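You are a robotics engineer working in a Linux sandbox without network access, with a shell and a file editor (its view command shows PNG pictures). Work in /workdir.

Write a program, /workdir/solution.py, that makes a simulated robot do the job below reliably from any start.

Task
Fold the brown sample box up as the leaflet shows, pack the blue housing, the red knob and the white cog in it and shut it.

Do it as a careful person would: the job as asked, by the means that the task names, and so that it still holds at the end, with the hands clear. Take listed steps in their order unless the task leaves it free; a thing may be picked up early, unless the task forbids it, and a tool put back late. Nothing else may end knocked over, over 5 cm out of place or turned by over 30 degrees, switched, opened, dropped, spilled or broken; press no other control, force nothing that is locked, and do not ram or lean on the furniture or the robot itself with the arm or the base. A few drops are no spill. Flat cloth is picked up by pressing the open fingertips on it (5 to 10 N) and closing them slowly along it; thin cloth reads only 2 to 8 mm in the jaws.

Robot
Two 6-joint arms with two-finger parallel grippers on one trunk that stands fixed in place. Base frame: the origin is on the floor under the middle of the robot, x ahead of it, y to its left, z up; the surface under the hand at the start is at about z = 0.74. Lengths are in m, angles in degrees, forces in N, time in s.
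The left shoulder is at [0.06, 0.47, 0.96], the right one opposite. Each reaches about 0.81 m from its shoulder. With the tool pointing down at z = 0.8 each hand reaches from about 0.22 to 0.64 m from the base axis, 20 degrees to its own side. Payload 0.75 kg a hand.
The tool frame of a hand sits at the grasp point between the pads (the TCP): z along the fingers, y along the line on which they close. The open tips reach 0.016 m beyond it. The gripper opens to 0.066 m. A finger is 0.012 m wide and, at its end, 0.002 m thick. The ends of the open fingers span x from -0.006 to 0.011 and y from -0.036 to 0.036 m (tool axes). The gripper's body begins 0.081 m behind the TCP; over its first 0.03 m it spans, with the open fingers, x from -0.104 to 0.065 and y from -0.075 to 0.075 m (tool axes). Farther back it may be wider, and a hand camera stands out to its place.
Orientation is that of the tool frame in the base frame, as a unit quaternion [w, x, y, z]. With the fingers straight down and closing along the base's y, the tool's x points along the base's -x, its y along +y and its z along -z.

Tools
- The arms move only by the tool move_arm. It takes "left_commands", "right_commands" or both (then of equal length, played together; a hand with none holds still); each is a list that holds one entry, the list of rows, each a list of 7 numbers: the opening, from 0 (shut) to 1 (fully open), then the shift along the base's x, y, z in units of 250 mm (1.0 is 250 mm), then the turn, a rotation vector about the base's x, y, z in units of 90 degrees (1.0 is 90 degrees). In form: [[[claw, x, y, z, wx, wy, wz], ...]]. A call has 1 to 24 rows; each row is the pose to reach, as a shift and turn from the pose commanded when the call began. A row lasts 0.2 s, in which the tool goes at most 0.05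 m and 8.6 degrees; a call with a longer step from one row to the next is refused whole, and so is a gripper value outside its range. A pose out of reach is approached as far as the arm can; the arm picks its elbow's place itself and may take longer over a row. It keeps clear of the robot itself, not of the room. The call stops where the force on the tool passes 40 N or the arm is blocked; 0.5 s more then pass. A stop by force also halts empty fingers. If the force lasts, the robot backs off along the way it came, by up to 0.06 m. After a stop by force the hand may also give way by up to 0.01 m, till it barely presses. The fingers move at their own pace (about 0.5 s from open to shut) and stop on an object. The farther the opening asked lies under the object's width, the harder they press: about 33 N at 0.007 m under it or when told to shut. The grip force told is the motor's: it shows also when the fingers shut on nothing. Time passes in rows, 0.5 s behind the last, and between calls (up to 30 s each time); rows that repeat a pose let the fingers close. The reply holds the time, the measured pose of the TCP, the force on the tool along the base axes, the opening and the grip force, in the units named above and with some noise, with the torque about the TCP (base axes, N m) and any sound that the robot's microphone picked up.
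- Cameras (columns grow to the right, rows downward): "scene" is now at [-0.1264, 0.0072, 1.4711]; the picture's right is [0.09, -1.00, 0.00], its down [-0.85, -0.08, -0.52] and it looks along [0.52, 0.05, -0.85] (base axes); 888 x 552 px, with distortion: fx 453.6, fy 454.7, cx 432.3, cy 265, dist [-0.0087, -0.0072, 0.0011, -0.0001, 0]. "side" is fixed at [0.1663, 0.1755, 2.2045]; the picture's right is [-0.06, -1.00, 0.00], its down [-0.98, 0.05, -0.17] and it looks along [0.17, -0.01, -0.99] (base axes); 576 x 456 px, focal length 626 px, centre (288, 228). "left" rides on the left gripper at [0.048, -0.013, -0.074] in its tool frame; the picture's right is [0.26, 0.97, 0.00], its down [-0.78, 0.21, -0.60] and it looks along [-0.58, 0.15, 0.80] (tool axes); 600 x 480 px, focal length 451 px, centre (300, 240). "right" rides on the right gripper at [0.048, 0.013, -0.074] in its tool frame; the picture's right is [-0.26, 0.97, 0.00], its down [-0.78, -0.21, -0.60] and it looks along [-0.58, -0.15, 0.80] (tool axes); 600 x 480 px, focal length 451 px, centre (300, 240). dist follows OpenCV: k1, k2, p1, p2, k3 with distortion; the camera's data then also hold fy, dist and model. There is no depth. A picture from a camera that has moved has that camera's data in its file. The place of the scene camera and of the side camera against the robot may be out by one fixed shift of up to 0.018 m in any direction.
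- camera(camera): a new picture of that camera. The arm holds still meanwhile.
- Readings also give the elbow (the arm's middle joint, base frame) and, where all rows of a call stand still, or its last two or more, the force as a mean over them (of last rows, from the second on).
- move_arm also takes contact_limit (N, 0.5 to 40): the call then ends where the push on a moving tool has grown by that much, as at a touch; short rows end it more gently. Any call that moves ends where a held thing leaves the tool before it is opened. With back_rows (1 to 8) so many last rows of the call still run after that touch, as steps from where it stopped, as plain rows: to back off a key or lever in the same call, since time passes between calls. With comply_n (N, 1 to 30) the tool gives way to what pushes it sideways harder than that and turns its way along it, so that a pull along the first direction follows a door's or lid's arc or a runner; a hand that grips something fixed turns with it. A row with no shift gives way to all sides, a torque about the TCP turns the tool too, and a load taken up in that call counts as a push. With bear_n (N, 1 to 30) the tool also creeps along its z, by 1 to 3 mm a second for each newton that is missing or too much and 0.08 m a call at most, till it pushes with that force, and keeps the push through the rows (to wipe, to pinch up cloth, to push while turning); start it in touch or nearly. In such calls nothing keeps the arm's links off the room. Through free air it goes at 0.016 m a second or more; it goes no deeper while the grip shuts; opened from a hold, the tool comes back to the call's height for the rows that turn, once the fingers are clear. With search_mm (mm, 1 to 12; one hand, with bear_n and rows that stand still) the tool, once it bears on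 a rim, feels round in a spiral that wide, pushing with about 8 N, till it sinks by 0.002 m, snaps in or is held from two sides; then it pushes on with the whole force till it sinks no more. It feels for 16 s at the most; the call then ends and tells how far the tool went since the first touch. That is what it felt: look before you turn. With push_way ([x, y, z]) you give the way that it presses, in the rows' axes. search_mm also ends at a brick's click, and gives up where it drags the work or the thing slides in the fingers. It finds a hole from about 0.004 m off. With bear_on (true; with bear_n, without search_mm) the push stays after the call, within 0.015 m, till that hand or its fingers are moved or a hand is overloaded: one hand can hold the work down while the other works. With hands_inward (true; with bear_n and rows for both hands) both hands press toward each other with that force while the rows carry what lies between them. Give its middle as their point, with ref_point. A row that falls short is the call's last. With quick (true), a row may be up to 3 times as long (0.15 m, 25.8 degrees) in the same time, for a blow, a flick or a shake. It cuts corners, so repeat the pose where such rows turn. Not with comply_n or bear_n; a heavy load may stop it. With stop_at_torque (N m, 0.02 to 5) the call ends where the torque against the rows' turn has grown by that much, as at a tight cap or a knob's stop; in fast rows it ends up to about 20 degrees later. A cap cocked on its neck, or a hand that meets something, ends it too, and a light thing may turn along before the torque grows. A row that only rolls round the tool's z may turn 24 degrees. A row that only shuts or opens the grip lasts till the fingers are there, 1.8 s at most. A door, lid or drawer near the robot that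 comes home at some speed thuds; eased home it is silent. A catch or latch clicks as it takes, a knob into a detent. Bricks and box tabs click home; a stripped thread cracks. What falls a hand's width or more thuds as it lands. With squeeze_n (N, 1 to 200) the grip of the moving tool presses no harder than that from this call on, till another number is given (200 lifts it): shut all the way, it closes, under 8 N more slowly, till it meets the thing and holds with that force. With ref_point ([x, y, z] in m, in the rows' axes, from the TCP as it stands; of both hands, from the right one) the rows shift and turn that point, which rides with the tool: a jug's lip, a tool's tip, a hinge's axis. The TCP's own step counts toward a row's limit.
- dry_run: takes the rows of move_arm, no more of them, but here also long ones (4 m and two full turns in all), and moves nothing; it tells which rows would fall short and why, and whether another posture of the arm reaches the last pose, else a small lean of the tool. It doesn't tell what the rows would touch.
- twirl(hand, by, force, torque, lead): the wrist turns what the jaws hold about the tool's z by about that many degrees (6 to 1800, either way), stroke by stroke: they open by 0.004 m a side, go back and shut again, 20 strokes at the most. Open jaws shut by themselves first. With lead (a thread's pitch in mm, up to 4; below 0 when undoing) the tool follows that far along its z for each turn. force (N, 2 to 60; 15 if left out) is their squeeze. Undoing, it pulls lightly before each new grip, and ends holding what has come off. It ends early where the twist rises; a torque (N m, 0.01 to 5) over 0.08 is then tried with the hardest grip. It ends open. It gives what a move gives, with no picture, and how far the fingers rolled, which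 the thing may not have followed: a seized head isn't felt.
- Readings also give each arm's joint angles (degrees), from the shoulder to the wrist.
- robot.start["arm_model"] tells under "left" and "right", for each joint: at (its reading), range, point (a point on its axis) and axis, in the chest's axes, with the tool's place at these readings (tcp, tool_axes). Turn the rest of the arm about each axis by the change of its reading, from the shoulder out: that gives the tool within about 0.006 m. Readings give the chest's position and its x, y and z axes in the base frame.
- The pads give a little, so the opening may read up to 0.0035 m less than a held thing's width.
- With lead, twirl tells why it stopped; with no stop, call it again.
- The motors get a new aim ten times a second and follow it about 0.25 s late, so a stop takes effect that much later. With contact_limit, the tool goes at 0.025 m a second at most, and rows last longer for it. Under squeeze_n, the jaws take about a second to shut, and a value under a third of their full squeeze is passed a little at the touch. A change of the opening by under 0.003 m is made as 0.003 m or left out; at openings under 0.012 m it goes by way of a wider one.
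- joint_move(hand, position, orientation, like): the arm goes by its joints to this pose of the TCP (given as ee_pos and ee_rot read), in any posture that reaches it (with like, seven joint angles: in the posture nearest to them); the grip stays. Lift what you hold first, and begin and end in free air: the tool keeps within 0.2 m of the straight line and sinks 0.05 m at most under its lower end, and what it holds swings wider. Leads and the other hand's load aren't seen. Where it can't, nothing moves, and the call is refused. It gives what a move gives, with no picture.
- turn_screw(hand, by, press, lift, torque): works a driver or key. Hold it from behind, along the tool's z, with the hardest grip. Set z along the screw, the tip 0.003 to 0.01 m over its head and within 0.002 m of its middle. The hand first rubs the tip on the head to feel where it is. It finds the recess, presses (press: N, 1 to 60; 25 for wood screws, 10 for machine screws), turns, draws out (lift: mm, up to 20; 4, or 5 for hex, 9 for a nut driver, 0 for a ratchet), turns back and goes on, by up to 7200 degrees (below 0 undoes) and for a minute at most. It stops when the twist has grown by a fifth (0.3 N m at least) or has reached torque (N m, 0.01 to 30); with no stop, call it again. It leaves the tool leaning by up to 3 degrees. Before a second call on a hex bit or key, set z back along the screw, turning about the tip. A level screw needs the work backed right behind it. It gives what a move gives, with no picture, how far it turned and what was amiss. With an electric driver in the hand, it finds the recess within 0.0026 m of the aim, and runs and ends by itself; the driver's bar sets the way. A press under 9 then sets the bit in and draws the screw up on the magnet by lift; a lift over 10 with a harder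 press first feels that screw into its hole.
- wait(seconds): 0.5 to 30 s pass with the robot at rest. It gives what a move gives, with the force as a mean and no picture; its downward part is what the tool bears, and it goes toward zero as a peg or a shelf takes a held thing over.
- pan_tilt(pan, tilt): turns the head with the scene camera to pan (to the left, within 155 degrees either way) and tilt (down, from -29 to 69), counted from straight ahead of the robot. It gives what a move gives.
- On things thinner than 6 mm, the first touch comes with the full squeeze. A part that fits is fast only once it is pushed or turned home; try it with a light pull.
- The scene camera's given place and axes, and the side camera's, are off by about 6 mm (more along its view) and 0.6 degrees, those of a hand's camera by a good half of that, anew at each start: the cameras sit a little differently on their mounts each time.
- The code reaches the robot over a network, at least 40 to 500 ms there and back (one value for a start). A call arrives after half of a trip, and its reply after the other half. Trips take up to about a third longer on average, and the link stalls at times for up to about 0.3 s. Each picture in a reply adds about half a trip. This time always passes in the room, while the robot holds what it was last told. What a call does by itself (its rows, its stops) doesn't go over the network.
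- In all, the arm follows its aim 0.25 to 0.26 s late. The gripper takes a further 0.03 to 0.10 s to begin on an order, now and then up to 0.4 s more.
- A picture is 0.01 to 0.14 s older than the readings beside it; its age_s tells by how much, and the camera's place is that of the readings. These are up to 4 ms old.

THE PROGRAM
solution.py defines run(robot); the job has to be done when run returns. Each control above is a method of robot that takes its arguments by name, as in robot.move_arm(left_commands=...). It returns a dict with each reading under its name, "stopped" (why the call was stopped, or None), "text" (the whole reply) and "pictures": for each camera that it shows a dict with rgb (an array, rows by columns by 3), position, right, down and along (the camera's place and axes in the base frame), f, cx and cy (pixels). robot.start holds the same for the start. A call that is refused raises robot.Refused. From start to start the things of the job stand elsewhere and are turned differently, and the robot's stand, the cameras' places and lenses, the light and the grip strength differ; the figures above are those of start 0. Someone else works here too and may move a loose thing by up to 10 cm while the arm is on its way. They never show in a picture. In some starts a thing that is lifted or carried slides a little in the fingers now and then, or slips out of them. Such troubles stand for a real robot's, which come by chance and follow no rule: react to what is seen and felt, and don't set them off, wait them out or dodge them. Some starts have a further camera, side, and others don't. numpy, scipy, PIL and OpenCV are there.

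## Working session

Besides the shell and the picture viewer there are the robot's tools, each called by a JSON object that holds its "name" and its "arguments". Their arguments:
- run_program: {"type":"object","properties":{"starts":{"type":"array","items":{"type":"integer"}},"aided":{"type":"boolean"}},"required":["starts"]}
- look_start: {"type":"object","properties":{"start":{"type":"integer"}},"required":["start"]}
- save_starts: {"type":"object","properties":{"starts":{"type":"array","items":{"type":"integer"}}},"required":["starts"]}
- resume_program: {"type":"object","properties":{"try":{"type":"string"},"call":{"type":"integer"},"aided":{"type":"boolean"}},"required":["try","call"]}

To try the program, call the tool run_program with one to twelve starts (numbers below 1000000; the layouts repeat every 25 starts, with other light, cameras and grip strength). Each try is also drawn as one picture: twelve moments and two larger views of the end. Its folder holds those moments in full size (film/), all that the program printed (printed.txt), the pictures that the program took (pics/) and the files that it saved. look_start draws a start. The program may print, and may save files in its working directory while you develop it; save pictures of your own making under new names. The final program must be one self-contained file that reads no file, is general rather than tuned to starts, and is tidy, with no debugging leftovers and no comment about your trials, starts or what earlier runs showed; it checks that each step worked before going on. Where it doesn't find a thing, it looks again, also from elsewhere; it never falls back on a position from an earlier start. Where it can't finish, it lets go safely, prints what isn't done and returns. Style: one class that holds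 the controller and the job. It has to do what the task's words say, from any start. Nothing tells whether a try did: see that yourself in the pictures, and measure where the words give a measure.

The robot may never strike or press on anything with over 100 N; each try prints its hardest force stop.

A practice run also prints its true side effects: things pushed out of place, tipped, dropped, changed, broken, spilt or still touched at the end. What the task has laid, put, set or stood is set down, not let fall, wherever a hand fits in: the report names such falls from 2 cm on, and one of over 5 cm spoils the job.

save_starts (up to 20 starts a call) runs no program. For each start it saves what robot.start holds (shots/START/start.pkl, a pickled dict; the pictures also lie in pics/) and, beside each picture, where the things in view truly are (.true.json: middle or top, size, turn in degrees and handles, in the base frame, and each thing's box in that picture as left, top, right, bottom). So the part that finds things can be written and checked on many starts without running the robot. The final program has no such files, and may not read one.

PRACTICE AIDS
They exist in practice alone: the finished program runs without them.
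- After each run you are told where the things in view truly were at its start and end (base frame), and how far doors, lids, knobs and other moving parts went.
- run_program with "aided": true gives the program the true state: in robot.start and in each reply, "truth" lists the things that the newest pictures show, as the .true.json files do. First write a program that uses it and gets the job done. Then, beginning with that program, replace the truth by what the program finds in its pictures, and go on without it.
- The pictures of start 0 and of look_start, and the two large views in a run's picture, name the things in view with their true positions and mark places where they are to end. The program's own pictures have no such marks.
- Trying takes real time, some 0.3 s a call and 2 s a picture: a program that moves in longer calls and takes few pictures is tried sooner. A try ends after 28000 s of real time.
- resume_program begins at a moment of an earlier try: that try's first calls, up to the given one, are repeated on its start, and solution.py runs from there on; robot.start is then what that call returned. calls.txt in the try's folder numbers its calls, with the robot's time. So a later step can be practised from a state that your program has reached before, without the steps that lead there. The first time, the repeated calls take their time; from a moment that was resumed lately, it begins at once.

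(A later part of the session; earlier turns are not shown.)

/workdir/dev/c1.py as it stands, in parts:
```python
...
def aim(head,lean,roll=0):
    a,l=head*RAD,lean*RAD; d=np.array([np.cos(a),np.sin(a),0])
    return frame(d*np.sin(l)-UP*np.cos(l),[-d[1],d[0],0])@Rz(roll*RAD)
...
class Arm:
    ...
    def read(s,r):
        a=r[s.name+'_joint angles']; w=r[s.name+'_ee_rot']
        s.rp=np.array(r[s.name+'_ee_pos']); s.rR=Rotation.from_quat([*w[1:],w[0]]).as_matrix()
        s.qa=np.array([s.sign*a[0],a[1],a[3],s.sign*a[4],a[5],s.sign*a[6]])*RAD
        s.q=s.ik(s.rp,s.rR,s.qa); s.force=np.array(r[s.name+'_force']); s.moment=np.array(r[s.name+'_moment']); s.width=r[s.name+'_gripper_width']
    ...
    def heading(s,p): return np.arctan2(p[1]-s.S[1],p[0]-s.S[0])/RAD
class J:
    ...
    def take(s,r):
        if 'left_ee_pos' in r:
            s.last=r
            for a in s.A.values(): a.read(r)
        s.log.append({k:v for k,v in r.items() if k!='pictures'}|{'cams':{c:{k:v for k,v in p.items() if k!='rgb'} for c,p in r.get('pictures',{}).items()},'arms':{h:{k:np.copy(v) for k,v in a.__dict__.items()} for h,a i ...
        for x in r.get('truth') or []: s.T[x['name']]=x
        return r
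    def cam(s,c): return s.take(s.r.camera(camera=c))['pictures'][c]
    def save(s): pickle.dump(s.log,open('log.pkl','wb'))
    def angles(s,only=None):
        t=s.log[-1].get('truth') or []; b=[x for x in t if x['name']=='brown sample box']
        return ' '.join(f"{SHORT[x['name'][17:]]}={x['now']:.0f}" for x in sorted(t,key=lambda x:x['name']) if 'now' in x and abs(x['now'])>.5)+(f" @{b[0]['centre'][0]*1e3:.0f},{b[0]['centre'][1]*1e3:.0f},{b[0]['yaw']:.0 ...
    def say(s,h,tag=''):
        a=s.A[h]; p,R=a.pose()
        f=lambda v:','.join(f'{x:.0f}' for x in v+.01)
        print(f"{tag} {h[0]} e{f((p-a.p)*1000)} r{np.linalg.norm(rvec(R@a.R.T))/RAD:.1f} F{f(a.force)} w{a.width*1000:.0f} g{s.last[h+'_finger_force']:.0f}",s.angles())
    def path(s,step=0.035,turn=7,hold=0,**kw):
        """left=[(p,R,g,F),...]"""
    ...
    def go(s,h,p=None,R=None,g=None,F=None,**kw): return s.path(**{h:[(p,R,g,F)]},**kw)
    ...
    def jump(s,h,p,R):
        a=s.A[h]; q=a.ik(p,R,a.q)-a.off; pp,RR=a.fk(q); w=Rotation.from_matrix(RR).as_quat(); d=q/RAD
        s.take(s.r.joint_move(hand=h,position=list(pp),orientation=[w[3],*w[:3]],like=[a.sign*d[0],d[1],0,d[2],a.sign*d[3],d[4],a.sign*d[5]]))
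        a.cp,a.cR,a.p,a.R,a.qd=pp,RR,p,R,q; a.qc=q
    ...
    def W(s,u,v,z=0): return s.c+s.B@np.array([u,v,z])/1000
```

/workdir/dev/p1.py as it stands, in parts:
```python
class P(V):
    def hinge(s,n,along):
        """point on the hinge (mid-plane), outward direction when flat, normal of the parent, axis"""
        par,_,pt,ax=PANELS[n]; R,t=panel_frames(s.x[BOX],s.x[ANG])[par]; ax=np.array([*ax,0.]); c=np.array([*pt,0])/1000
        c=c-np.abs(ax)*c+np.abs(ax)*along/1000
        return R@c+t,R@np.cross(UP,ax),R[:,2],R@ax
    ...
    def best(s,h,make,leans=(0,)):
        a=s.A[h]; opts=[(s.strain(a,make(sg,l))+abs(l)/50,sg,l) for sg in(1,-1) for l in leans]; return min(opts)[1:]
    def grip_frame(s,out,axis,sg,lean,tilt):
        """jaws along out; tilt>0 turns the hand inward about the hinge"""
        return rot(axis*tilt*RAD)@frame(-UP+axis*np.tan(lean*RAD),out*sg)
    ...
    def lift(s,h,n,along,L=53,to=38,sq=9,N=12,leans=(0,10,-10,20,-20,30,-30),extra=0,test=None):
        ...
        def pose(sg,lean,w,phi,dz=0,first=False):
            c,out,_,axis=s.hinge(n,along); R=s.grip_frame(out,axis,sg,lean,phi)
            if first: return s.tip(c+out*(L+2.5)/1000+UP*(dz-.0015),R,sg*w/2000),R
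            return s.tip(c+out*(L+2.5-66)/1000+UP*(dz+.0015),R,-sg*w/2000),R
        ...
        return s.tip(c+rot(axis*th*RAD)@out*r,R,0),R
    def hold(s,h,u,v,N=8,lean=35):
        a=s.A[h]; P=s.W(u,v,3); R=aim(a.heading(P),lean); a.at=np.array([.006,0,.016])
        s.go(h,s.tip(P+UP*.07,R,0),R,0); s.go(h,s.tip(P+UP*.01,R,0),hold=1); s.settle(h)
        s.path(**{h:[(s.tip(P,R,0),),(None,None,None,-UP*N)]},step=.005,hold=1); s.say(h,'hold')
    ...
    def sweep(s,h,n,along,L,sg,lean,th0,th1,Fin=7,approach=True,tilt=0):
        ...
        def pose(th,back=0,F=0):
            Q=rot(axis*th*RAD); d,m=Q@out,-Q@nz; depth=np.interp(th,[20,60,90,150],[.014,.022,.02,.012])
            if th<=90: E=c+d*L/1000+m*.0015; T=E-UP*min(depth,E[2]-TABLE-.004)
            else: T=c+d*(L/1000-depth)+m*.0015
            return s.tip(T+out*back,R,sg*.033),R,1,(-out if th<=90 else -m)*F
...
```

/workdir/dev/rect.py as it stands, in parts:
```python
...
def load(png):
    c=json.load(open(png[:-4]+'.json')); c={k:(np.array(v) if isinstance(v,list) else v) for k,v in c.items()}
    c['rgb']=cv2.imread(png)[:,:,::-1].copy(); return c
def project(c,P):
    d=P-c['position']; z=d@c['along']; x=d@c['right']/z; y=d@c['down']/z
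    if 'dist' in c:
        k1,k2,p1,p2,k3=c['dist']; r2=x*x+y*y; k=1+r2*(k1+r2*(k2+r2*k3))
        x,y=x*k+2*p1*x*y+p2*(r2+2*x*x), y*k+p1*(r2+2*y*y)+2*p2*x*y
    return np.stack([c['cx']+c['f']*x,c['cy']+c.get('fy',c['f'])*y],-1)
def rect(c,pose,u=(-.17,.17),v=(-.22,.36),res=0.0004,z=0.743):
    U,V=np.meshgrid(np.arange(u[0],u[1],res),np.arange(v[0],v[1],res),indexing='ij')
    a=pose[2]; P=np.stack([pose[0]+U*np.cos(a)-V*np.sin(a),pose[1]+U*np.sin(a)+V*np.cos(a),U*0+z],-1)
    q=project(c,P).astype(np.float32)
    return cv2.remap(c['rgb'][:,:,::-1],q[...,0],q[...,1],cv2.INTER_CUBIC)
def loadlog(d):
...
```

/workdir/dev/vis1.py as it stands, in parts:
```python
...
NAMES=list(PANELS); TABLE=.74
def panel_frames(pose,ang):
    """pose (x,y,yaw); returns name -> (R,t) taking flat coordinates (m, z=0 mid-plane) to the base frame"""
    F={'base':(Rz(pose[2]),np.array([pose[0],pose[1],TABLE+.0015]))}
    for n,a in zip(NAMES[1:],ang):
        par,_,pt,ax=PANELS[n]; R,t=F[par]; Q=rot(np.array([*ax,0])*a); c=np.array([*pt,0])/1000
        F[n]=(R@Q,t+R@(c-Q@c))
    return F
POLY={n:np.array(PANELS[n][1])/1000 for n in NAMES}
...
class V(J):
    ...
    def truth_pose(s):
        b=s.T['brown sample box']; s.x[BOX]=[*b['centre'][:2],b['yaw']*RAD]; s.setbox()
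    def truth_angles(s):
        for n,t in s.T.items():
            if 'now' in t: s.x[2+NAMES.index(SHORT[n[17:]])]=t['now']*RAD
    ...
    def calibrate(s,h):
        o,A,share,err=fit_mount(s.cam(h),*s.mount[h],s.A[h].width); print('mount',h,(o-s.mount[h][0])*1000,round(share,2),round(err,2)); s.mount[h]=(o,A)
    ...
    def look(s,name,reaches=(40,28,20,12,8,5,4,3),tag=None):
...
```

{"name": "run_program", "arguments": {"starts": [4], "aided": true}}

```text
start 4: the program ran to its end; ended at 125 s after 66 calls; force stops 1, the hardest at 40 N; side effects: none; picture: runs/024_start4/film.png
truly, at the start (base frame, m): brown sample box middle [0.435, -0.02, 0.741], turned -2.0 degrees; blue housing middle [0.62, 0.39, 0.75], turned 100.0 degrees; brown sample box inside top [0.435, -0.019, 0.743], turned -2.0 degrees; red knob middle [0.516, -0.27, 0.75], turned -91.0 degrees; white cog middle [0.295, -0.218, 0.75], turned -129.0 degrees; brown sample box left back ear middle [0.321, 0.091, 0.741], turned to 0.0 degrees (shut 90.0, open 0.0); brown sample box left lid wing middle [0.335, 0.198, 0.741], turned to 0.0 degrees (shut 90.0, open 0.0); brown sample box back wall middle [0.438, 0.088, 0.741], turned to -0.0 degrees (shut 90.0, open 0.0); brown sample box left side middle [0.317, -0.016, 0.741], turned to 0.0 degrees (shut 90.0, open 0.0); brown sample box lid middle [0.442, 0.191, 0.741], turned to 0.0 degrees (shut 90.0, open 0.0); brown sample box left front ear middle [0.313, -0.124, 0.741], turned to -0.0 degrees (shut 90.0, open 0.0); brown sample box front wall middle [0.431, -0.129, 0.741], turned to -0.0 degrees (shut 90.0, open 0.0); brown sample box wall top middle [0.43, -0.158, 0.741], turned to -0.0 degrees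 (shut 90.0, open 0.0); brown sample box inner wall middle [0.429, -0.188, 0.741], turned to -0.0 degrees (shut 90.0, open 0.0); brown sample box lid flap middle [0.446, 0.289, 0.741], turned to 0.0 degrees (shut 90.0, open 0.0); brown sample box right back ear middle [0.556, 0.083, 0.741], turned to 0.0 degrees (shut 90.0, open 0.0)
truly, at the end (base frame, m): brown sample box middle [0.487, -0.009, 0.742], turned 12.0 degrees; blue housing middle [0.62, 0.39, 0.75], turned 100.0 degrees; brown sample box inside top [0.486, -0.007, 0.744], turned 12.0 degrees; red knob middle [0.516, -0.27, 0.75], turned -91.0 degrees; white cog middle [0.295, -0.218, 0.75], turned -129.0 degrees; brown sample box left side middle [0.384, -0.031, 0.765], turned to 58.4 degrees (shut 90.0, open 0.0); brown sample box left back ear middle [0.357, 0.073, 0.763], turned to -9.7 degrees (shut 90.0, open 0.0); brown sample box back wall middle [0.464, 0.097, 0.743], turned to -0.7 degrees (shut 90.0, open 0.0); brown sample box left front ear middle [0.407, -0.136, 0.764], turned to -0.0 degrees (shut 90.0, open 0.0); brown sample box front wall middle [0.51, -0.114, 0.742], turned to 0.5 degrees (shut 90.0, open 0.0); brown sample box right side middle [0.602, 0.016, 0.742], turned to 0.1 degrees (shut 90.0, open 0.0); brown sample box right back ear middle [0.579, 0.121, 0.743], turned to 0.4 degrees (shut 90.0, open 0.0); brown sample box lid middle [0.442, 0.198, 0.742], turned to 0.0 degrees (shut 90.0, open 0.0); brown sample box left lid wing middle [0.336, 0.178, 0.742], turned to 0.0 degrees (shut 90.0, open 0.0); brown sample box wall top middle [0.516, -0.144, 0.742], turned to 0.0 degrees (shut 90.0, open 0.0); brown sample box inner wall middle [0.522, -0.172, 0.742], turned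 to 0.0 degrees (shut 90.0, open 0.0)
truly, parts that move: brown sample box left back ear turns from 90 (shut) to 0 (open) degrees: 0 at the start, -44.2 to 0 on the way, -9.7 at the end; brown sample box left lid wing turns from 90 (shut) to 0 (open) degrees: 0 at the start, 0 to 0 on the way, 0 at the end; brown sample box back wall turns from 90 (shut) to 0 (open) degrees: -0 at the start, -0.8 to -0 on the way, -0.7 at the end; brown sample box left side turns from 90 (shut) to 0 (open) degrees: 0 at the start, 0 to 112.9 on the way, 58.4 at the end; brown sample box lid turns from 90 (shut) to 0 (open) degrees: 0 at the start, 0 to 0.2 on the way, 0 at the end; brown sample box left front ear turns from 90 (shut) to 0 (open) degrees: -0 at the start, -0 to -0 on the way, -0 at the end; brown sample box front wall turns from 90 (shut) to 0 (open) degrees: -0 at the start, -0 to 0.5 on the way, 0.5 at the end; brown sample box wall top turns from 90 (shut) to 0 (open) degrees: -0 at the start, -0 to -0 on the way, 0 at the end
mount left [-5.72  1.88  8.82] 0.94 0.16
mount right [ 1.34  3.12 -0.58] 0.98 0.31
z 3.1 -0.1 gap 0.12 lifted r e0,-2,-6 r0.2 F-7,-7,10 w40 g0 ls=5 @435,-20,-2
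z 3.5 0.5 gap 0.06 lifted r e-7,-1,-2 r1.1 F-13,-12,18 w50 g5 ls=45 @436,-20,-2
ls=19 @439,-19,-2
hold l e1,1,-2 r0.4 F-6,8,22 w0 g25 ls=19 @439,-19,-2
1 15.0
touch r e-1,-1,1 r0.5 F-12,-9,4 w66 g1 ls=20 @440,-19,-2
sweep 45 r e-5,-1,-0 r1.1 F-11,-3,-4 w66 g0 ls=37 @440,-19,-2
sweep 90 r e-6,2,-1 r1.0 F-13,-11,4 w66 g0 lbe=-10 ls=83 @440,-19,-2
sweep 90 r e-6,2,-2 r0.9 F-14,-11,2 w66 g0 lbe=-10 ls=84 @440,-19,-2
  rest lbe=-1 ls=44 @440,-19,-2
sweep 110 r e-10,4,-0 r2.0 F-16,-14,6 w66 g0 lbe=-26 ls=96 @440,-19,-2
  rest lbe=-10 ls=66 @440,-19,-2
sweep 130 r e-13,6,2 r3.9 F-20,-17,11 w66 g0 lbe=-44 ls=111 @441,-19,-2
  rest lbe=-20 ls=77 @441,-19,-2
STOP stopped in row 12 (right hand): the force on the tool passed its limit at 40 N (the readin []
STOP r e-20,10,8 r4.2 F0,1,1 w66 g0 lbe=-43 ls=113 @445,-16,-1
sweep 150 r e0,0,0 r0.0 F0,1,1 w66 g0 lbe=-43 ls=113 @445,-16,-1
  rest lbe=-18 ls=73 @476,-12,8
sweep 170 r e5,2,9 r1.5 F-8,-9,5 w66 g0 lbe=-23 ls=78 @493,-5,10
  rest bw=-1 lbe=-10 ls=59 @487,-9,12
wait r e7,-1,12 r2.0 F9,10,-5 w66 g0 bw=-1 lbe=-10 ls=58 @487,-9,12
end r e5,4,10 r1.8 F1,2,-6 w66 g0 bw=-1 lbe=-10 ls=58 @487,-9,12
```

```bash
cd /workdir; ls runs/024_start4/pics runs/024_start4/film; python3 - <<'E'
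import cv2,glob
f=sorted(glob.glob('runs/024_start4/pics/*scene.png'))
print(f)
im=cv2.imread(f[-3]); cv2.imwrite('/tmp/a.png',cv2.resize(im[0:330,230:680],None,fx=2,fy=2,interpolation=cv2.INTER_CUBIC))
E
```

```text
runs/024_start4/film:
00_0s.png
01_11s.png
02_22s.png
03_36s.png
04_48s.png
05_59s.png
06_64s.png
07_74s.png
08_85s.png
09_97s.png
10_122s.png
11_125s.png

runs/024_start4/pics:
000_left.json
000_left.png
000_right.json
000_right.png
000_scene.json
000_scene.png
000_side.json
000_side.png
005_left.json
005_left.png
006_left.json
006_left.png
010_right.json
010_right.png
011_right.json
011_right.png
016_right.json
016_right.png
033_right.json
033_right.png
063_scene.json
063_scene.png
078_scene.json
078_scene.png
083_scene.json
083_scene.png
['runs/024_start4/pics/000_scene.png', 'runs/024_start4/pics/063_scene.png', 'runs/024_start4/pics/078_scene.png', 'runs/024_start4/pics/083_scene.png']
```

View /tmp/a.png

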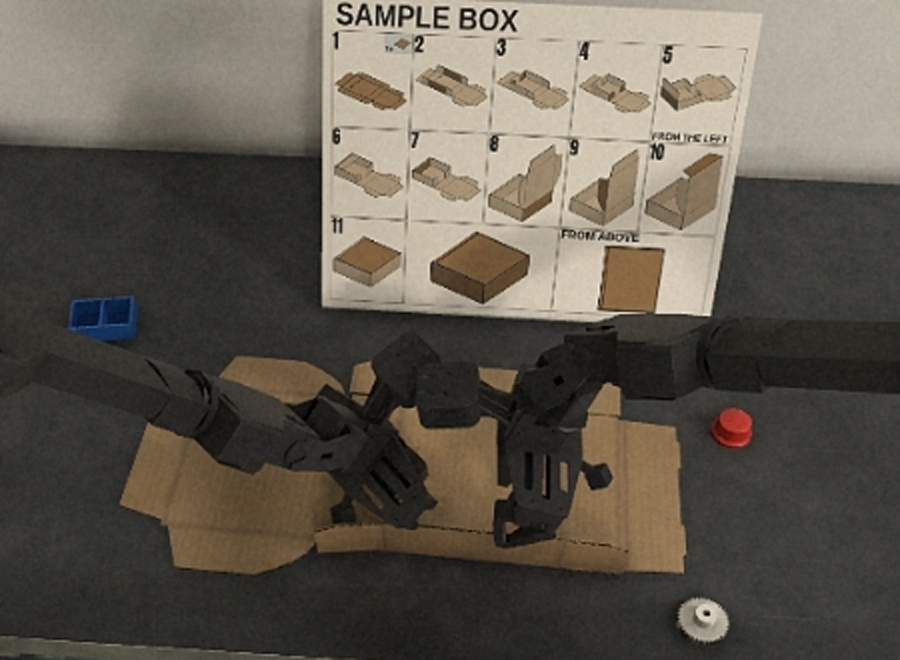

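View /workdir/runs/024_start4/film.png

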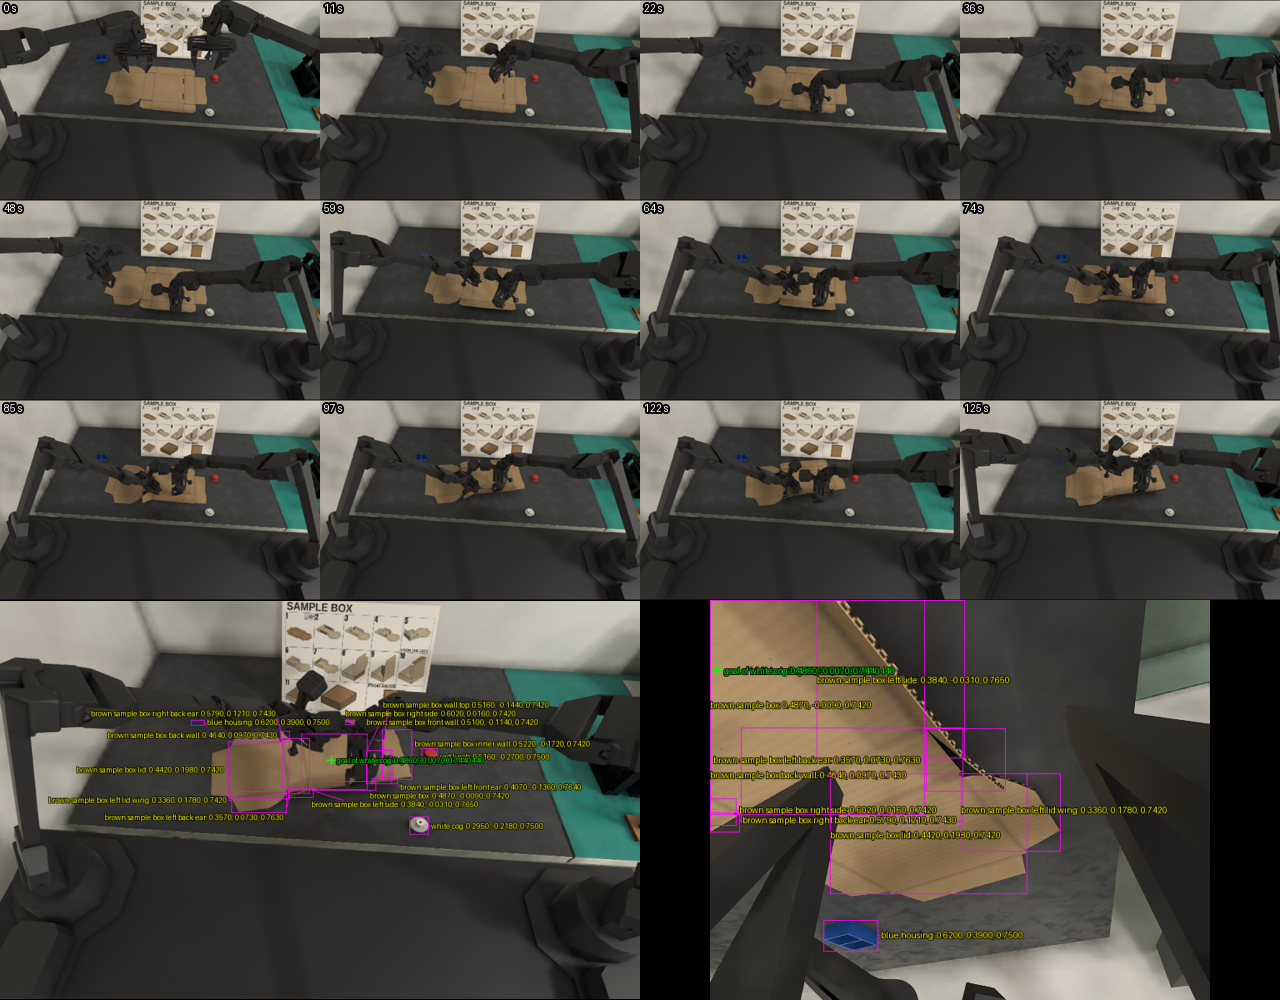

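```bash
cd /workdir; python3 - <<'E'
s=open('dev/p1.py').read()
s=s.replace("def hold(s,h,u,v,N=8,lean=35):\n        a=s.A[h]; P=s.W(u,v,3); R=aim(a.heading(P),lean)","def hold(s,h,u,v,N=8,lean=35,head=None):\n        a=s.A[h]; P=s.W(u,v,3); R=aim(a.heading(P) if head is None else head,lean)")
open('dev/p1.py','w').write(s)
E
cat > dev/e12.py <<'E'
def run(robot):
    j=P(robot); j.truth_pose()
    for h,a in j.A.items():
        p=np.array([.33,-.25*a.sign,1.0]); j.jump(h,p,aim(a.heading(p),0))
    for h,v in(('left',100),('right',-60)):
        a=j.A[h]; p=j.W(-20,v,110); j.go(h,p,aim(a.heading(p),10),hold=1); j.calibrate(h); j.look(h)
        if h=='left': j.go(h,[.33,.25,.9])
    j.hold('left',0,200,N=7,lean=15); j.hold('right',0,-50,N=7,lean=15)
    d=np.array([.39,-.08,TABLE])-j.c; d[2]=0
    j.path(left=[(j.L.p+d,)],right=[(j.Rt.p+d,)],step=.01,hold=2); j.say('left','drag'); j.say('right','drag')
    j.path(left=[(j.L.p,None,None,0*UP),(j.L.p+UP*.1,)],right=[(j.Rt.p,None,None,0*UP),(j.Rt.p+UP*.1,)]); j.truth_pose()
    h='right'; a=j.A[h]
    for _ in range(4):
        sg,lean,ok=j.lift(h,'ls',-40,leans=(0,),sq=11); j.truth_angles()
        if ok: break
    else: return j.save()
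    j.go(h,j.W(-130,-60,90),aim(a.heading(j.W(-130,-60,90)),10),hold=1); j.truth_angles(); j.truth_pose(); print(j.angles())
    ang=lambda:j.T['brown sample box left side']['now']
    j.hold('left',15,45,N=14,lean=35,head=-90)
    def mk(sg,l):
        c,out,nz,axis=j.hinge('ls',-30); R=j.grip_frame(out,axis,sg,l,0); return [(c,R)]
    c,out,nz,axis=j.hinge('ls',-30); lean=20*np.sign(axis[1])
    sg=j.best(h,mk,(lean,))[0]; j.say=lambda *a:0
    for th in(60,70,80,80,80,85,90,95,100,100,105,110,120,130,140,150):
        t0=ang(); pose=j.sweep(h,'ls',-30,53,sg,lean,min(t0,80),th,approach=th==60,Fin=6); m=ang()
        if th==85: j.take(robot.wait(seconds=30)); print('wait',ang())
        j.path(**{h:[pose(t) for t in np.arange(th,min(th,100)-45,-10)]+[pose(min(th,100)-45,.012)]},hold=3); print(th,m,'rest',j.angles())
    j.cam('scene'); j.take(robot.wait(seconds=30)); print(j.angles())
    j.go(h,a.p+UP*.08); j.go('left',j.L.p+UP*.1,F=0*UP); j.cam('scene'); print(j.angles())
    j.save()
E
cat dev/c1.py dev/vis1.py dev/p1.py dev/e12.py > solution.py
```

```text
(no output)
```

{"name": "run_program", "arguments": {"starts": [4], "aided": true}}

```text
start 4: the program ran to its end; ended at 230 s after 95 calls; force stops 1, the hardest at 40 N; side effects: none; picture: runs/025_start4/film.png
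truly, at the start (base frame, m): brown sample box middle [0.435, -0.02, 0.741], turned -2.0 degrees; blue housing middle [0.62, 0.39, 0.75], turned 100.0 degrees; brown sample box inside top [0.435, -0.019, 0.743], turned -2.0 degrees; red knob middle [0.516, -0.27, 0.75], turned -91.0 degrees; white cog middle [0.295, -0.218, 0.75], turned -129.0 degrees; brown sample box left back ear middle [0.321, 0.091, 0.741], turned to 0.0 degrees (shut 90.0, open 0.0); brown sample box left lid wing middle [0.335, 0.198, 0.741], turned to 0.0 degrees (shut 90.0, open 0.0); brown sample box back wall middle [0.438, 0.088, 0.741], turned to -0.0 degrees (shut 90.0, open 0.0); brown sample box left side middle [0.317, -0.016, 0.741], turned to 0.0 degrees (shut 90.0, open 0.0); brown sample box lid middle [0.442, 0.191, 0.741], turned to 0.0 degrees (shut 90.0, open 0.0); brown sample box left front ear middle [0.313, -0.124, 0.741], turned to -0.0 degrees (shut 90.0, open 0.0); brown sample box front wall middle [0.431, -0.129, 0.741], turned to -0.0 degrees (shut 90.0, open 0.0); brown sample box wall top middle [0.43, -0.158, 0.741], turned to -0.0 degrees (shut 90.0, open 0.0); brown sample box inner wall middle [0.429, -0.188, 0.741], turned to -0.0 degrees (shut 90.0, open 0.0); brown sample box lid flap middle [0.446, 0.289, 0.741], turned to 0.0 degrees (shut 90.0, open 0.0); brown sample box right back ear middle [0.556, 0.083, 0.741], turned to 0.0 degrees (shut 90.0, open 0.0)
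truly, at the end (base frame, m): brown sample box middle [0.435, -0.029, 0.741], turned -1.0 degrees; blue housing middle [0.62, 0.39, 0.75], turned 100.0 degrees; brown sample box inside top [0.435, -0.028, 0.743], turned -1.0 degrees; red knob middle [0.516, -0.27, 0.75], turned -91.0 degrees; white cog middle [0.295, -0.218, 0.75], turned -129.0 degrees; brown sample box left side middle [0.338, -0.027, 0.768], turned to 77.4 degrees (shut 90.0, open 0.0); brown sample box left front ear middle [0.335, -0.134, 0.767], turned to -0.8 degrees (shut 90.0, open 0.0); brown sample box back wall middle [0.438, 0.079, 0.742], turned to 0.0 degrees (shut 90.0, open 0.0); brown sample box left back ear middle [0.34, 0.081, 0.767], turned to -0.8 degrees (shut 90.0, open 0.0); brown sample box right side middle [0.553, -0.032, 0.742], turned to 0.1 degrees (shut 90.0, open 0.0); brown sample box right back ear middle [0.556, 0.075, 0.742], turned to 0.0 degrees (shut 90.0, open 0.0); brown sample box front wall middle [0.433, -0.137, 0.742], turned to 0.3 degrees (shut 90.0, open 0.0); brown sample box wall top middle [0.432, -0.167, 0.742], turned to -0.0 degrees (shut 90.0, open 0.0); brown sample box lid middle [0.441, 0.182, 0.742], turned to -0.0 degrees (shut 90.0, open 0.0); brown sample box inner wall middle [0.431, -0.197, 0.742], turned to -0.0 degrees (shut 90.0, open 0.0); brown sample box right front ear middle [0.551, -0.14, 0.742], turned to 0.1 degrees (shut 90.0, open 0.0)
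truly, parts that move: brown sample box left back ear turns from 90 (shut) to 0 (open) degrees: 0 at the start, -9.5 to 0 on the way, -0.8 at the end; brown sample box left lid wing turns from 90 (shut) to 0 (open) degrees: 0 at the start, 0 to 0.1 on the way, 0.1 at the end; brown sample box back wall turns from 90 (shut) to 0 (open) degrees: -0 at the start, -0 to 0.1 on the way, 0 at the end; brown sample box left side turns from 90 (shut) to 0 (open) degrees: 0 at the start, 0 to 139.8 on the way, 77.4 at the end; brown sample box lid turns from 90 (shut) to 0 (open) degrees: 0 at the start, -0.1 to 0 on the way, -0 at the end; brown sample box left front ear turns from 90 (shut) to 0 (open) degrees: -0 at the start, -9.6 to -0 on the way, -0.8 at the end; brown sample box front wall turns from 90 (shut) to 0 (open) degrees: -0 at the start, -0 to 1 on the way, 0.3 at the end; brown sample box wall top turns from 90 (shut) to 0 (open) degrees: -0 at the start, -0 to -0 on the way, -0 at the end
mount left [-5.65  1.9   8.83] 0.92 0.18
mount right [ 1.35  3.13 -0.58] 0.97 0.27
hold l e-1,0,-2 r0.3 F-2,2,12 w0 g25  @435,-20,-2
hold r e-2,-5,-3 r0.2 F2,3,13 w0 g26  @435,-20,-2
drag l e15,15,-2 r1.6 F-2,11,11 w0 g25  @428,-31,-2
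drag r e-6,-6,-2 r0.4 F7,9,-3 w0 g26  @428,-31,-2
z 1.1 -2.1 gap 0.46 z 1.1 -2.1 gap -0.01 lifted r e-3,-2,-6 r0.8 F-2,-4,9 w43 g0 ls=13 @428,-31,-2
z 1.1 -1.8 gap 0.24 lifted r e-4,-1,-4 r0.9 F-11,-11,14 w48 g8 ls=52 @432,-31,-2
STOP stopped in row 1 (right hand): the force on the tool passed its limit at 40 N (the reading []
STOP r e-3,1,-3 r1.2 F-2,-2,-1 w61 g0 fw=1 ls=25 @434,-30,-2
fw=1 ls=25 @434,-30,-2
hold l e-1,3,-6 r0.9 F-5,5,14 w0 g25 fw=1 ls=25 @434,-30,-2
60 64.3 rest fw=1 ls=30 @434,-30,-2
70 73.0 rest fw=1 ls=35 @434,-30,-2
80 84.3 rest fw=1 ls=41 @435,-30,-2
80 82.6 rest fw=1 ls=43 @435,-30,-2
80 82.5 rest fw=1 ls=44 @435,-30,-2
wait 87.7
85 87.3 rest fw=1 ls=51 @435,-30,-1
90 90.3 rest fw=1 ls=51 @435,-30,-1
95 93.3 rest fw=1 ls=52 @435,-30,-1
100 97.3 rest fw=1 ls=54 @436,-30,-1
100 99.6 rest fw=1 ls=55 @436,-30,-1
105 102.9 rest fw=1 ls=57 @436,-30,-1
110 106.9 rest fw=1 ls=59 @436,-30,-1
120 119.9 rest fw=1 ls=64 @436,-30,-1
130 124.8 rest ls=68 @436,-30,-1
140 134.9 rest lbe=-1 lfe=-1 ls=73 @436,-30,-1
150 139.8 rest lbe=-1 lfe=-1 ls=77 @436,-30,-1
lbe=-1 lfe=-1 ls=77 @436,-30,-1
lbe=-1 lfe=-1 ls=77 @435,-29,-1
```

```bash
cd /workdir; cat $(ls -d runs/* | tail -1)/printed.txt
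```

```text
mount left [-5.65  1.9   8.83] 0.92 0.18
mount right [ 1.35  3.13 -0.58] 0.97 0.27
hold l e-1,0,-2 r0.3 F-2,2,12 w0 g25  @435,-20,-2
hold r e-2,-5,-3 r0.2 F2,3,13 w0 g26  @435,-20,-2
drag l e15,15,-2 r1.6 F-2,11,11 w0 g25  @428,-31,-2
drag r e-6,-6,-2 r0.4 F7,9,-3 w0 g26  @428,-31,-2
z 1.1 -2.1 gap 0.46 z 1.1 -2.1 gap -0.01 lifted r e-3,-2,-6 r0.8 F-2,-4,9 w43 g0 ls=13 @428,-31,-2
z 1.1 -1.8 gap 0.24 lifted r e-4,-1,-4 r0.9 F-11,-11,14 w48 g8 ls=52 @432,-31,-2
STOP stopped in row 1 (right hand): the force on the tool passed its limit at 40 N (the reading []
STOP r e-3,1,-3 r1.2 F-2,-2,-1 w61 g0 fw=1 ls=25 @434,-30,-2
fw=1 ls=25 @434,-30,-2
hold l e-1,3,-6 r0.9 F-5,5,14 w0 g25 fw=1 ls=25 @434,-30,-2
60 64.3 rest fw=1 ls=30 @434,-30,-2
70 73.0 rest fw=1 ls=35 @434,-30,-2
80 84.3 rest fw=1 ls=41 @435,-30,-2
80 82.6 rest fw=1 ls=43 @435,-30,-2
80 82.5 rest fw=1 ls=44 @435,-30,-2
wait 87.7
85 87.3 rest fw=1 ls=51 @435,-30,-1
90 90.3 rest fw=1 ls=51 @435,-30,-1
95 93.3 rest fw=1 ls=52 @435,-30,-1
100 97.3 rest fw=1 ls=54 @436,-30,-1
100 99.6 rest fw=1 ls=55 @436,-30,-1
105 102.9 rest fw=1 ls=57 @436,-30,-1
110 106.9 rest fw=1 ls=59 @436,-30,-1
120 119.9 rest fw=1 ls=64 @436,-30,-1
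130 124.8 rest ls=68 @436,-30,-1
140 134.9 rest lbe=-1 lfe=-1 ls=73 @436,-30,-1
150 139.8 rest lbe=-1 lfe=-1 ls=77 @436,-30,-1
lbe=-1 lfe=-1 ls=77 @436,-30,-1
lbe=-1 lfe=-1 ls=77 @435,-29,-1
```

```bash
cd /workdir; cat dev/rect.py | head -60; cat runs/025_start4/pics/000_scene.json; python3 - <<'E'
import cv2,numpy as np
a=cv2.imread('runs/025_start4/pics/000_scene.png'); b=cv2.imread('runs/025_start4/pics/000_side.png')
print(a.shape,b.shape)
g=lambda im:(255*(im/255.)**.55).astype(np.uint8)
cv2.imwrite('/tmp/a.png',np.hstack([cv2.resize(g(a)[0:220,250:480],None,fx=3,fy=3,interpolation=cv2.INTER_CUBIC),cv2.resize(g(b)[60:280,150:450],None,fx=3,fy=3,interpolation=cv2.INTER_CUBIC)]))
E
```

```text
import json,cv2,numpy as np
def load(png):
    c=json.load(open(png[:-4]+'.json')); c={k:(np.array(v) if isinstance(v,list) else v) for k,v in c.items()}
    c['rgb']=cv2.imread(png)[:,:,::-1].copy(); return c
def project(c,P):
    d=P-c['position']; z=d@c['along']; x=d@c['right']/z; y=d@c['down']/z
    if 'dist' in c:
        k1,k2,p1,p2,k3=c['dist']; r2=x*x+y*y; k=1+r2*(k1+r2*(k2+r2*k3))
        x,y=x*k+2*p1*x*y+p2*(r2+2*x*x), y*k+p1*(r2+2*y*y)+2*p2*x*y
    return np.stack([c['cx']+c['f']*x,c['cy']+c.get('fy',c['f'])*y],-1)
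def rect(c,pose,u=(-.17,.17),v=(-.22,.36),res=0.0004,z=0.743):
    U,V=np.meshgrid(np.arange(u[0],u[1],res),np.arange(v[0],v[1],res),indexing='ij')
    a=pose[2]; P=np.stack([pose[0]+U*np.cos(a)-V*np.sin(a),pose[1]+U*np.sin(a)+V*np.cos(a),U*0+z],-1)
    q=project(c,P).astype(np.float32)
    return cv2.remap(c['rgb'][:,:,::-1],q[...,0],q[...,1],cv2.INTER_CUBIC)
def loadlog(d):
    import pickle,glob
    L=pickle.load(open(d+'/log.pkl','rb')); last={}
    for i,l in enumerate(L):
        last={**last,**l}; L[i]=last
    for h in('left','right','scene','side'):
        fs=sorted(glob.glob(d+f'/pics/*_{h}.png')); ls=[l for l in L if h in l['cams']]
        if len(fs)!=len(ls): print('mismatch',h,len(fs),len(ls))
        for f,l in zip(fs[::-1],ls[::-1]): l.setdefault('files',{})[h]=f
    return L
{"position": [-0.1218, 0.0051, 1.4756], "right": [0.0594, -0.9982, 0.0], "down": [-0.8209, -0.0488, -0.569], "along": [0.568, 0.0338, -0.8223], "f": 480.4, "cx": 432.3, "cy": 265.0, "fy": 481.5, "dist": [-0.0087, -0.0072, 0.0011, -0.0001, 0], "model": "radial", "age_s": 0.09}(552, 888, 3) (456, 576, 3)
```

View /tmp/a.png

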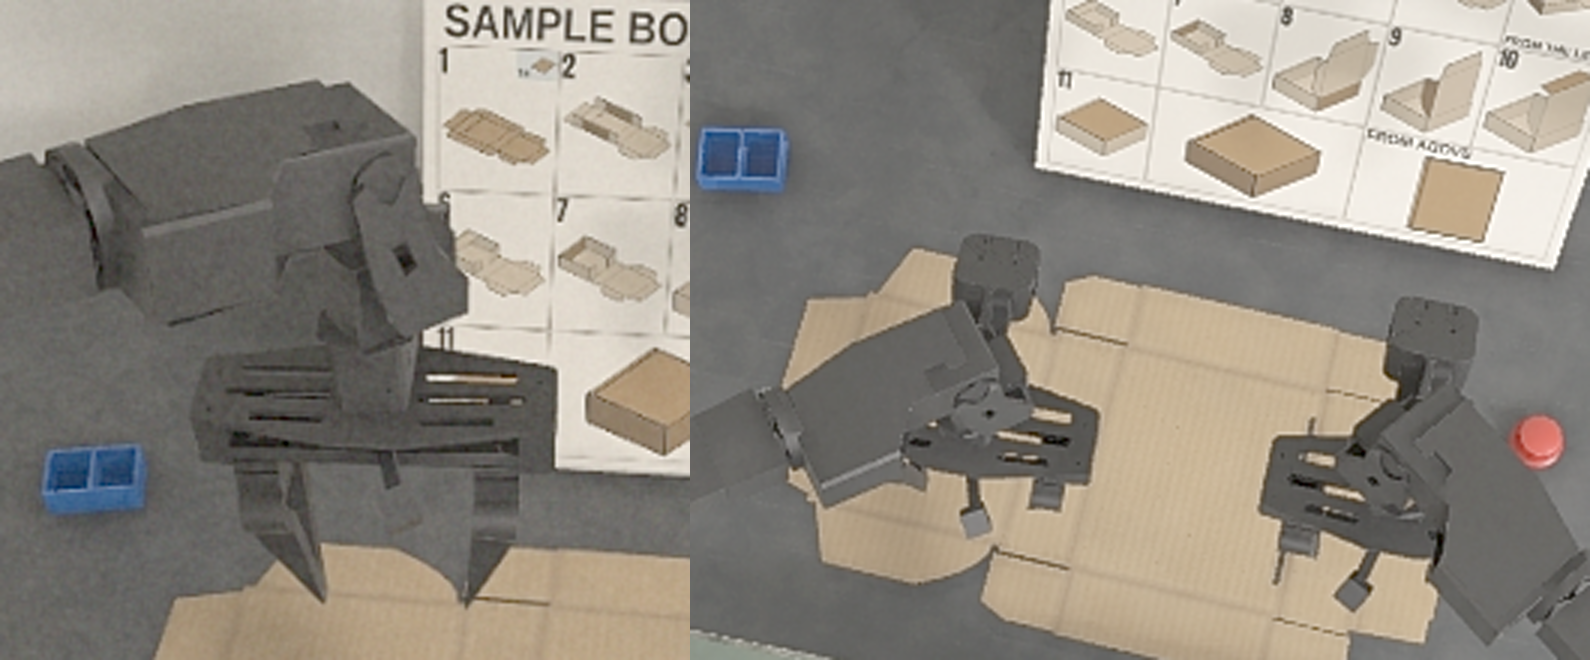

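```bash
cd /workdir; cat > dev/handov.py <<'E'
import sys; sys.path.insert(0,'dev')
from rect import *
import pickle,itertools
from scipy.spatial.transform import Rotation
def boxes(w,sg):
    B=[((-28,28),(-75,75),(-103,-80)),((-106,-62),(-22,22),(-128,-82)),((-62,-20),(-14,14),(-125,-100)),((44,65),(sg*13-9,sg*13+9),(-90,-70)),((-25,25),(-25,25),(-215,-103))]
    H=[np.array(list(itertools.product(*b)))/1000 for b in B]
    for s in(1,-1):
        H.append(np.array([(x,s*(w/2+y),z) for z,x0,x1,y0,y1 in((.016,-.0042,.0063,0,.001),(-.04,-.012,.018,0,.024)) for x in(x0,x1) for y in(y0,y1)]))
        H.append(np.array([(x,s*(w/2+y),z) for z,x0,x1,y0,y1 in((-.04,-.012,.018,0,.024),(-.06,-.02,.04,0,.026),(-.08,-.02,.04,0,.026)) for x in(x0,x1) for y in(y0,y1)]))
    return H
out=[]
for d,name,idx,crop in(('runs/025_start4','scene',0,(0,220,250,480)),('runs/025_start4','side',0,(60,280,150,450)),('runs/024_start4','scene',1,(120,300,320,570)),('runs/024_start4','scene',3,(100,280,330,580))):
    L=loadlog(d); l=[l for l in L if name in l.get('files',{}) and name in l['cams']][idx]; c=load(l['files'][name])
    im=(255*(c['rgb'][...,::-1]/255.)**.5).astype(np.uint8); y0,y1,x0,x1=crop; k=3
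    im=cv2.resize(im[y0:y1,x0:x1],None,fx=k,fy=k,interpolation=cv2.INTER_CUBIC)
    for h,sg in(('left',-1),('right',1)):
        p=np.array(l[h+'_ee_pos']); q=l[h+'_ee_rot']; R=Rotation.from_quat([*q[1:],q[0]]).as_matrix()
        for P in boxes(l[h+'_gripper_width'],sg):
            uv=(project(c,P@R.T+p)-[x0,y0]+.5)*k
            cv2.polylines(im,[cv2.convexHull(uv.astype(np.int32))],True,(0,255,0),1)
    out.append(im)
W=1600
def row(a): r=np.hstack(a); return np.pad(r,((0,0),(0,W-r.shape[1]),(0,0)))
cv2.imwrite('/tmp/a.png',np.vstack([row(out[:2]),row(out[2:])]))
E
python3 dev/handov.py
```

```text
(no output)
```

View /tmp/a.png

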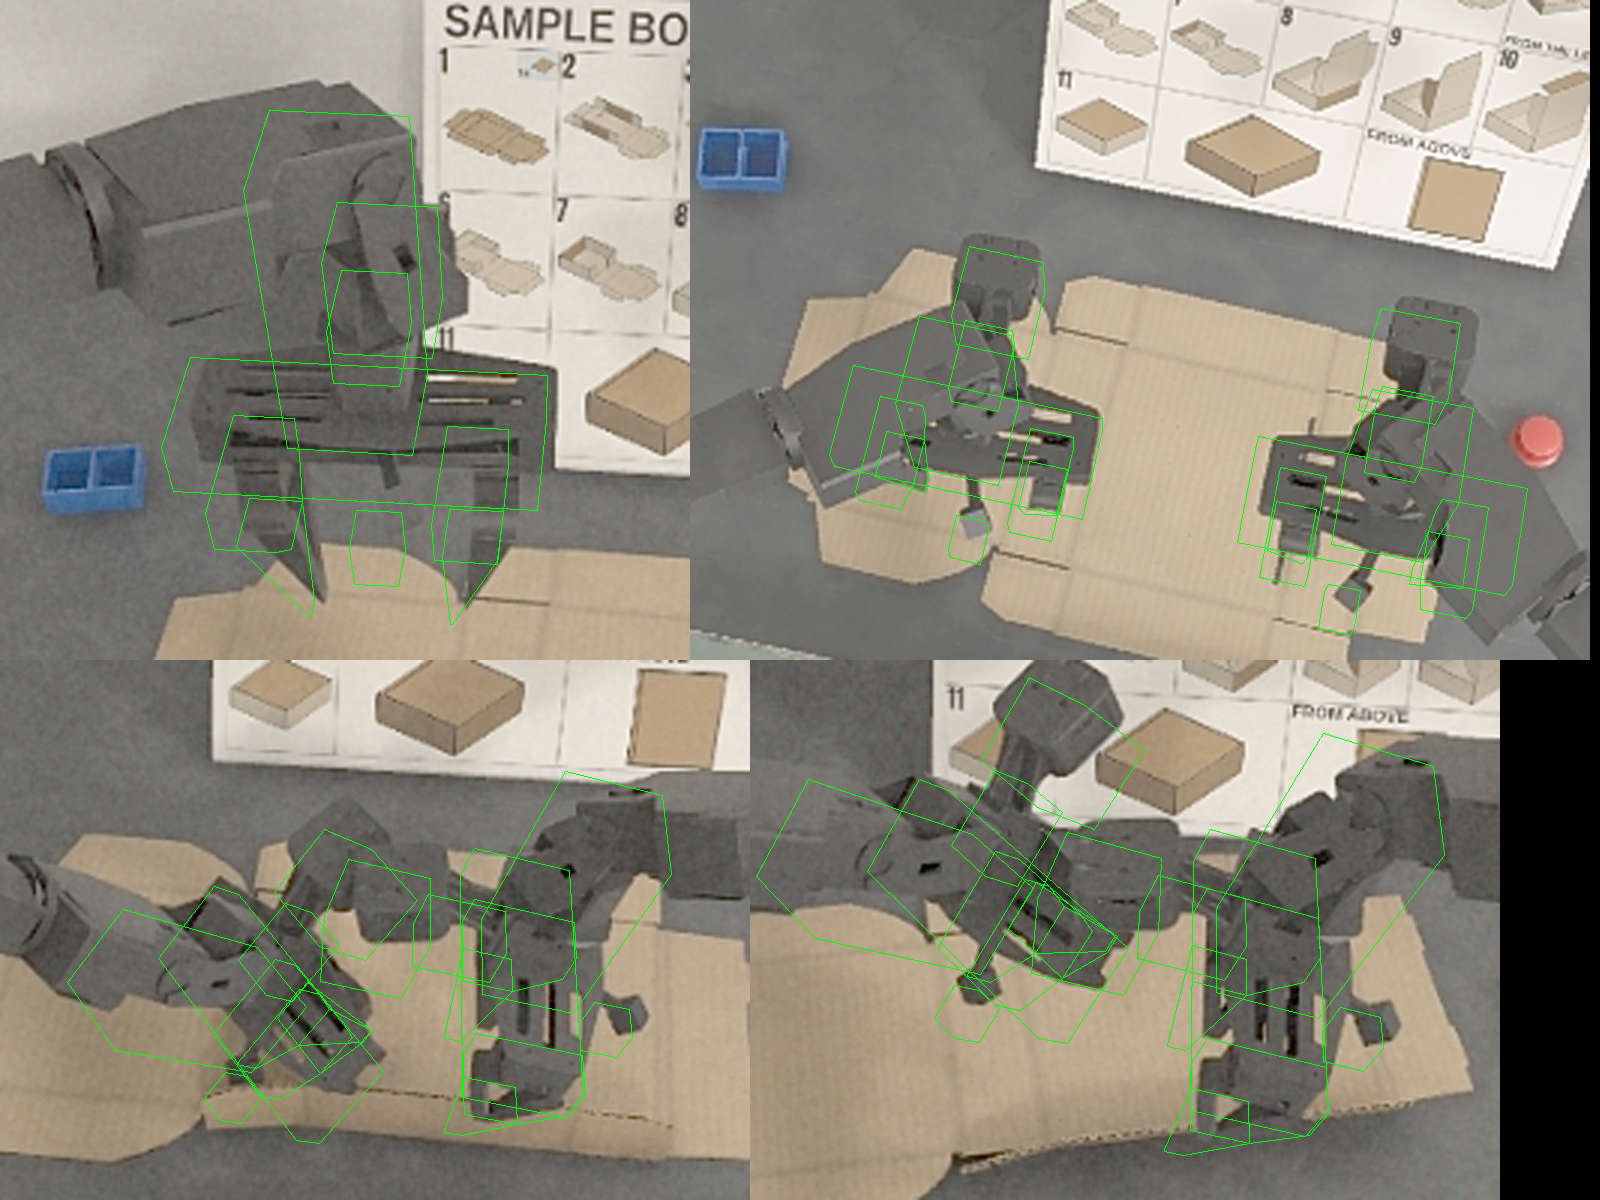

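```bash
cd /workdir; cat > dev/top.py <<'E'
import sys; sys.path.insert(0,'dev')
from rect import *
exec(open('dev/c1.py').read()); p0=project; exec(open('dev/vis1.py').read())
import rect,os
out=[]; res=.003
for s in range(13):
    c=load(f'shots/{s}/pics/000_scene.png'); T=json.load(open(f'shots/{s}/pics/000_scene.true.json'))
    T=T if isinstance(T,list) else T['things']
    X,Y=np.meshgrid(np.arange(.85,.05,-res),np.arange(.7,-.7,-res),indexing='ij')
    q=rect.project(c,np.stack([X,Y,X*0+.74],-1)).astype(np.float32)
    im=cv2.remap((255*(c['rgb'][...,::-1]/255.)**.7).astype(np.uint8),q[...,0],q[...,1],cv2.INTER_LINEAR)
    px=lambda P:np.c_[(.7-P[:,1])/res,(.85-P[:,0])/res].astype(np.int32)
    b=[t for t in T if t['name']=='brown sample box'][0]; flip=abs(b['yaw'])>90
    F=panel_frames([.39,.08 if flip else -.08,np.pi*flip],np.zeros(14))
    for n in NAMES: cv2.polylines(im,[px(np.c_[POLY[n],POLY[n][:,0]*0]@F[n][0].T+F[n][1])],True,(0,255,0),1)
    for x in(.2,.6): cv2.line(im,*map(tuple,px(np.array([[x,.7],[x,-.7]]))),(255,100,0),1)
    cv2.putText(im,str(s),(5,20),0,.7,(0,0,255),2); out.append(im)
out+=[out[0]*0]*2
cv2.imwrite('/tmp/a.png',np.vstack([np.hstack(out[i:i+3]) for i in range(0,15,3)]))
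E
python3 dev/top.py
```

```text
(no output)
```

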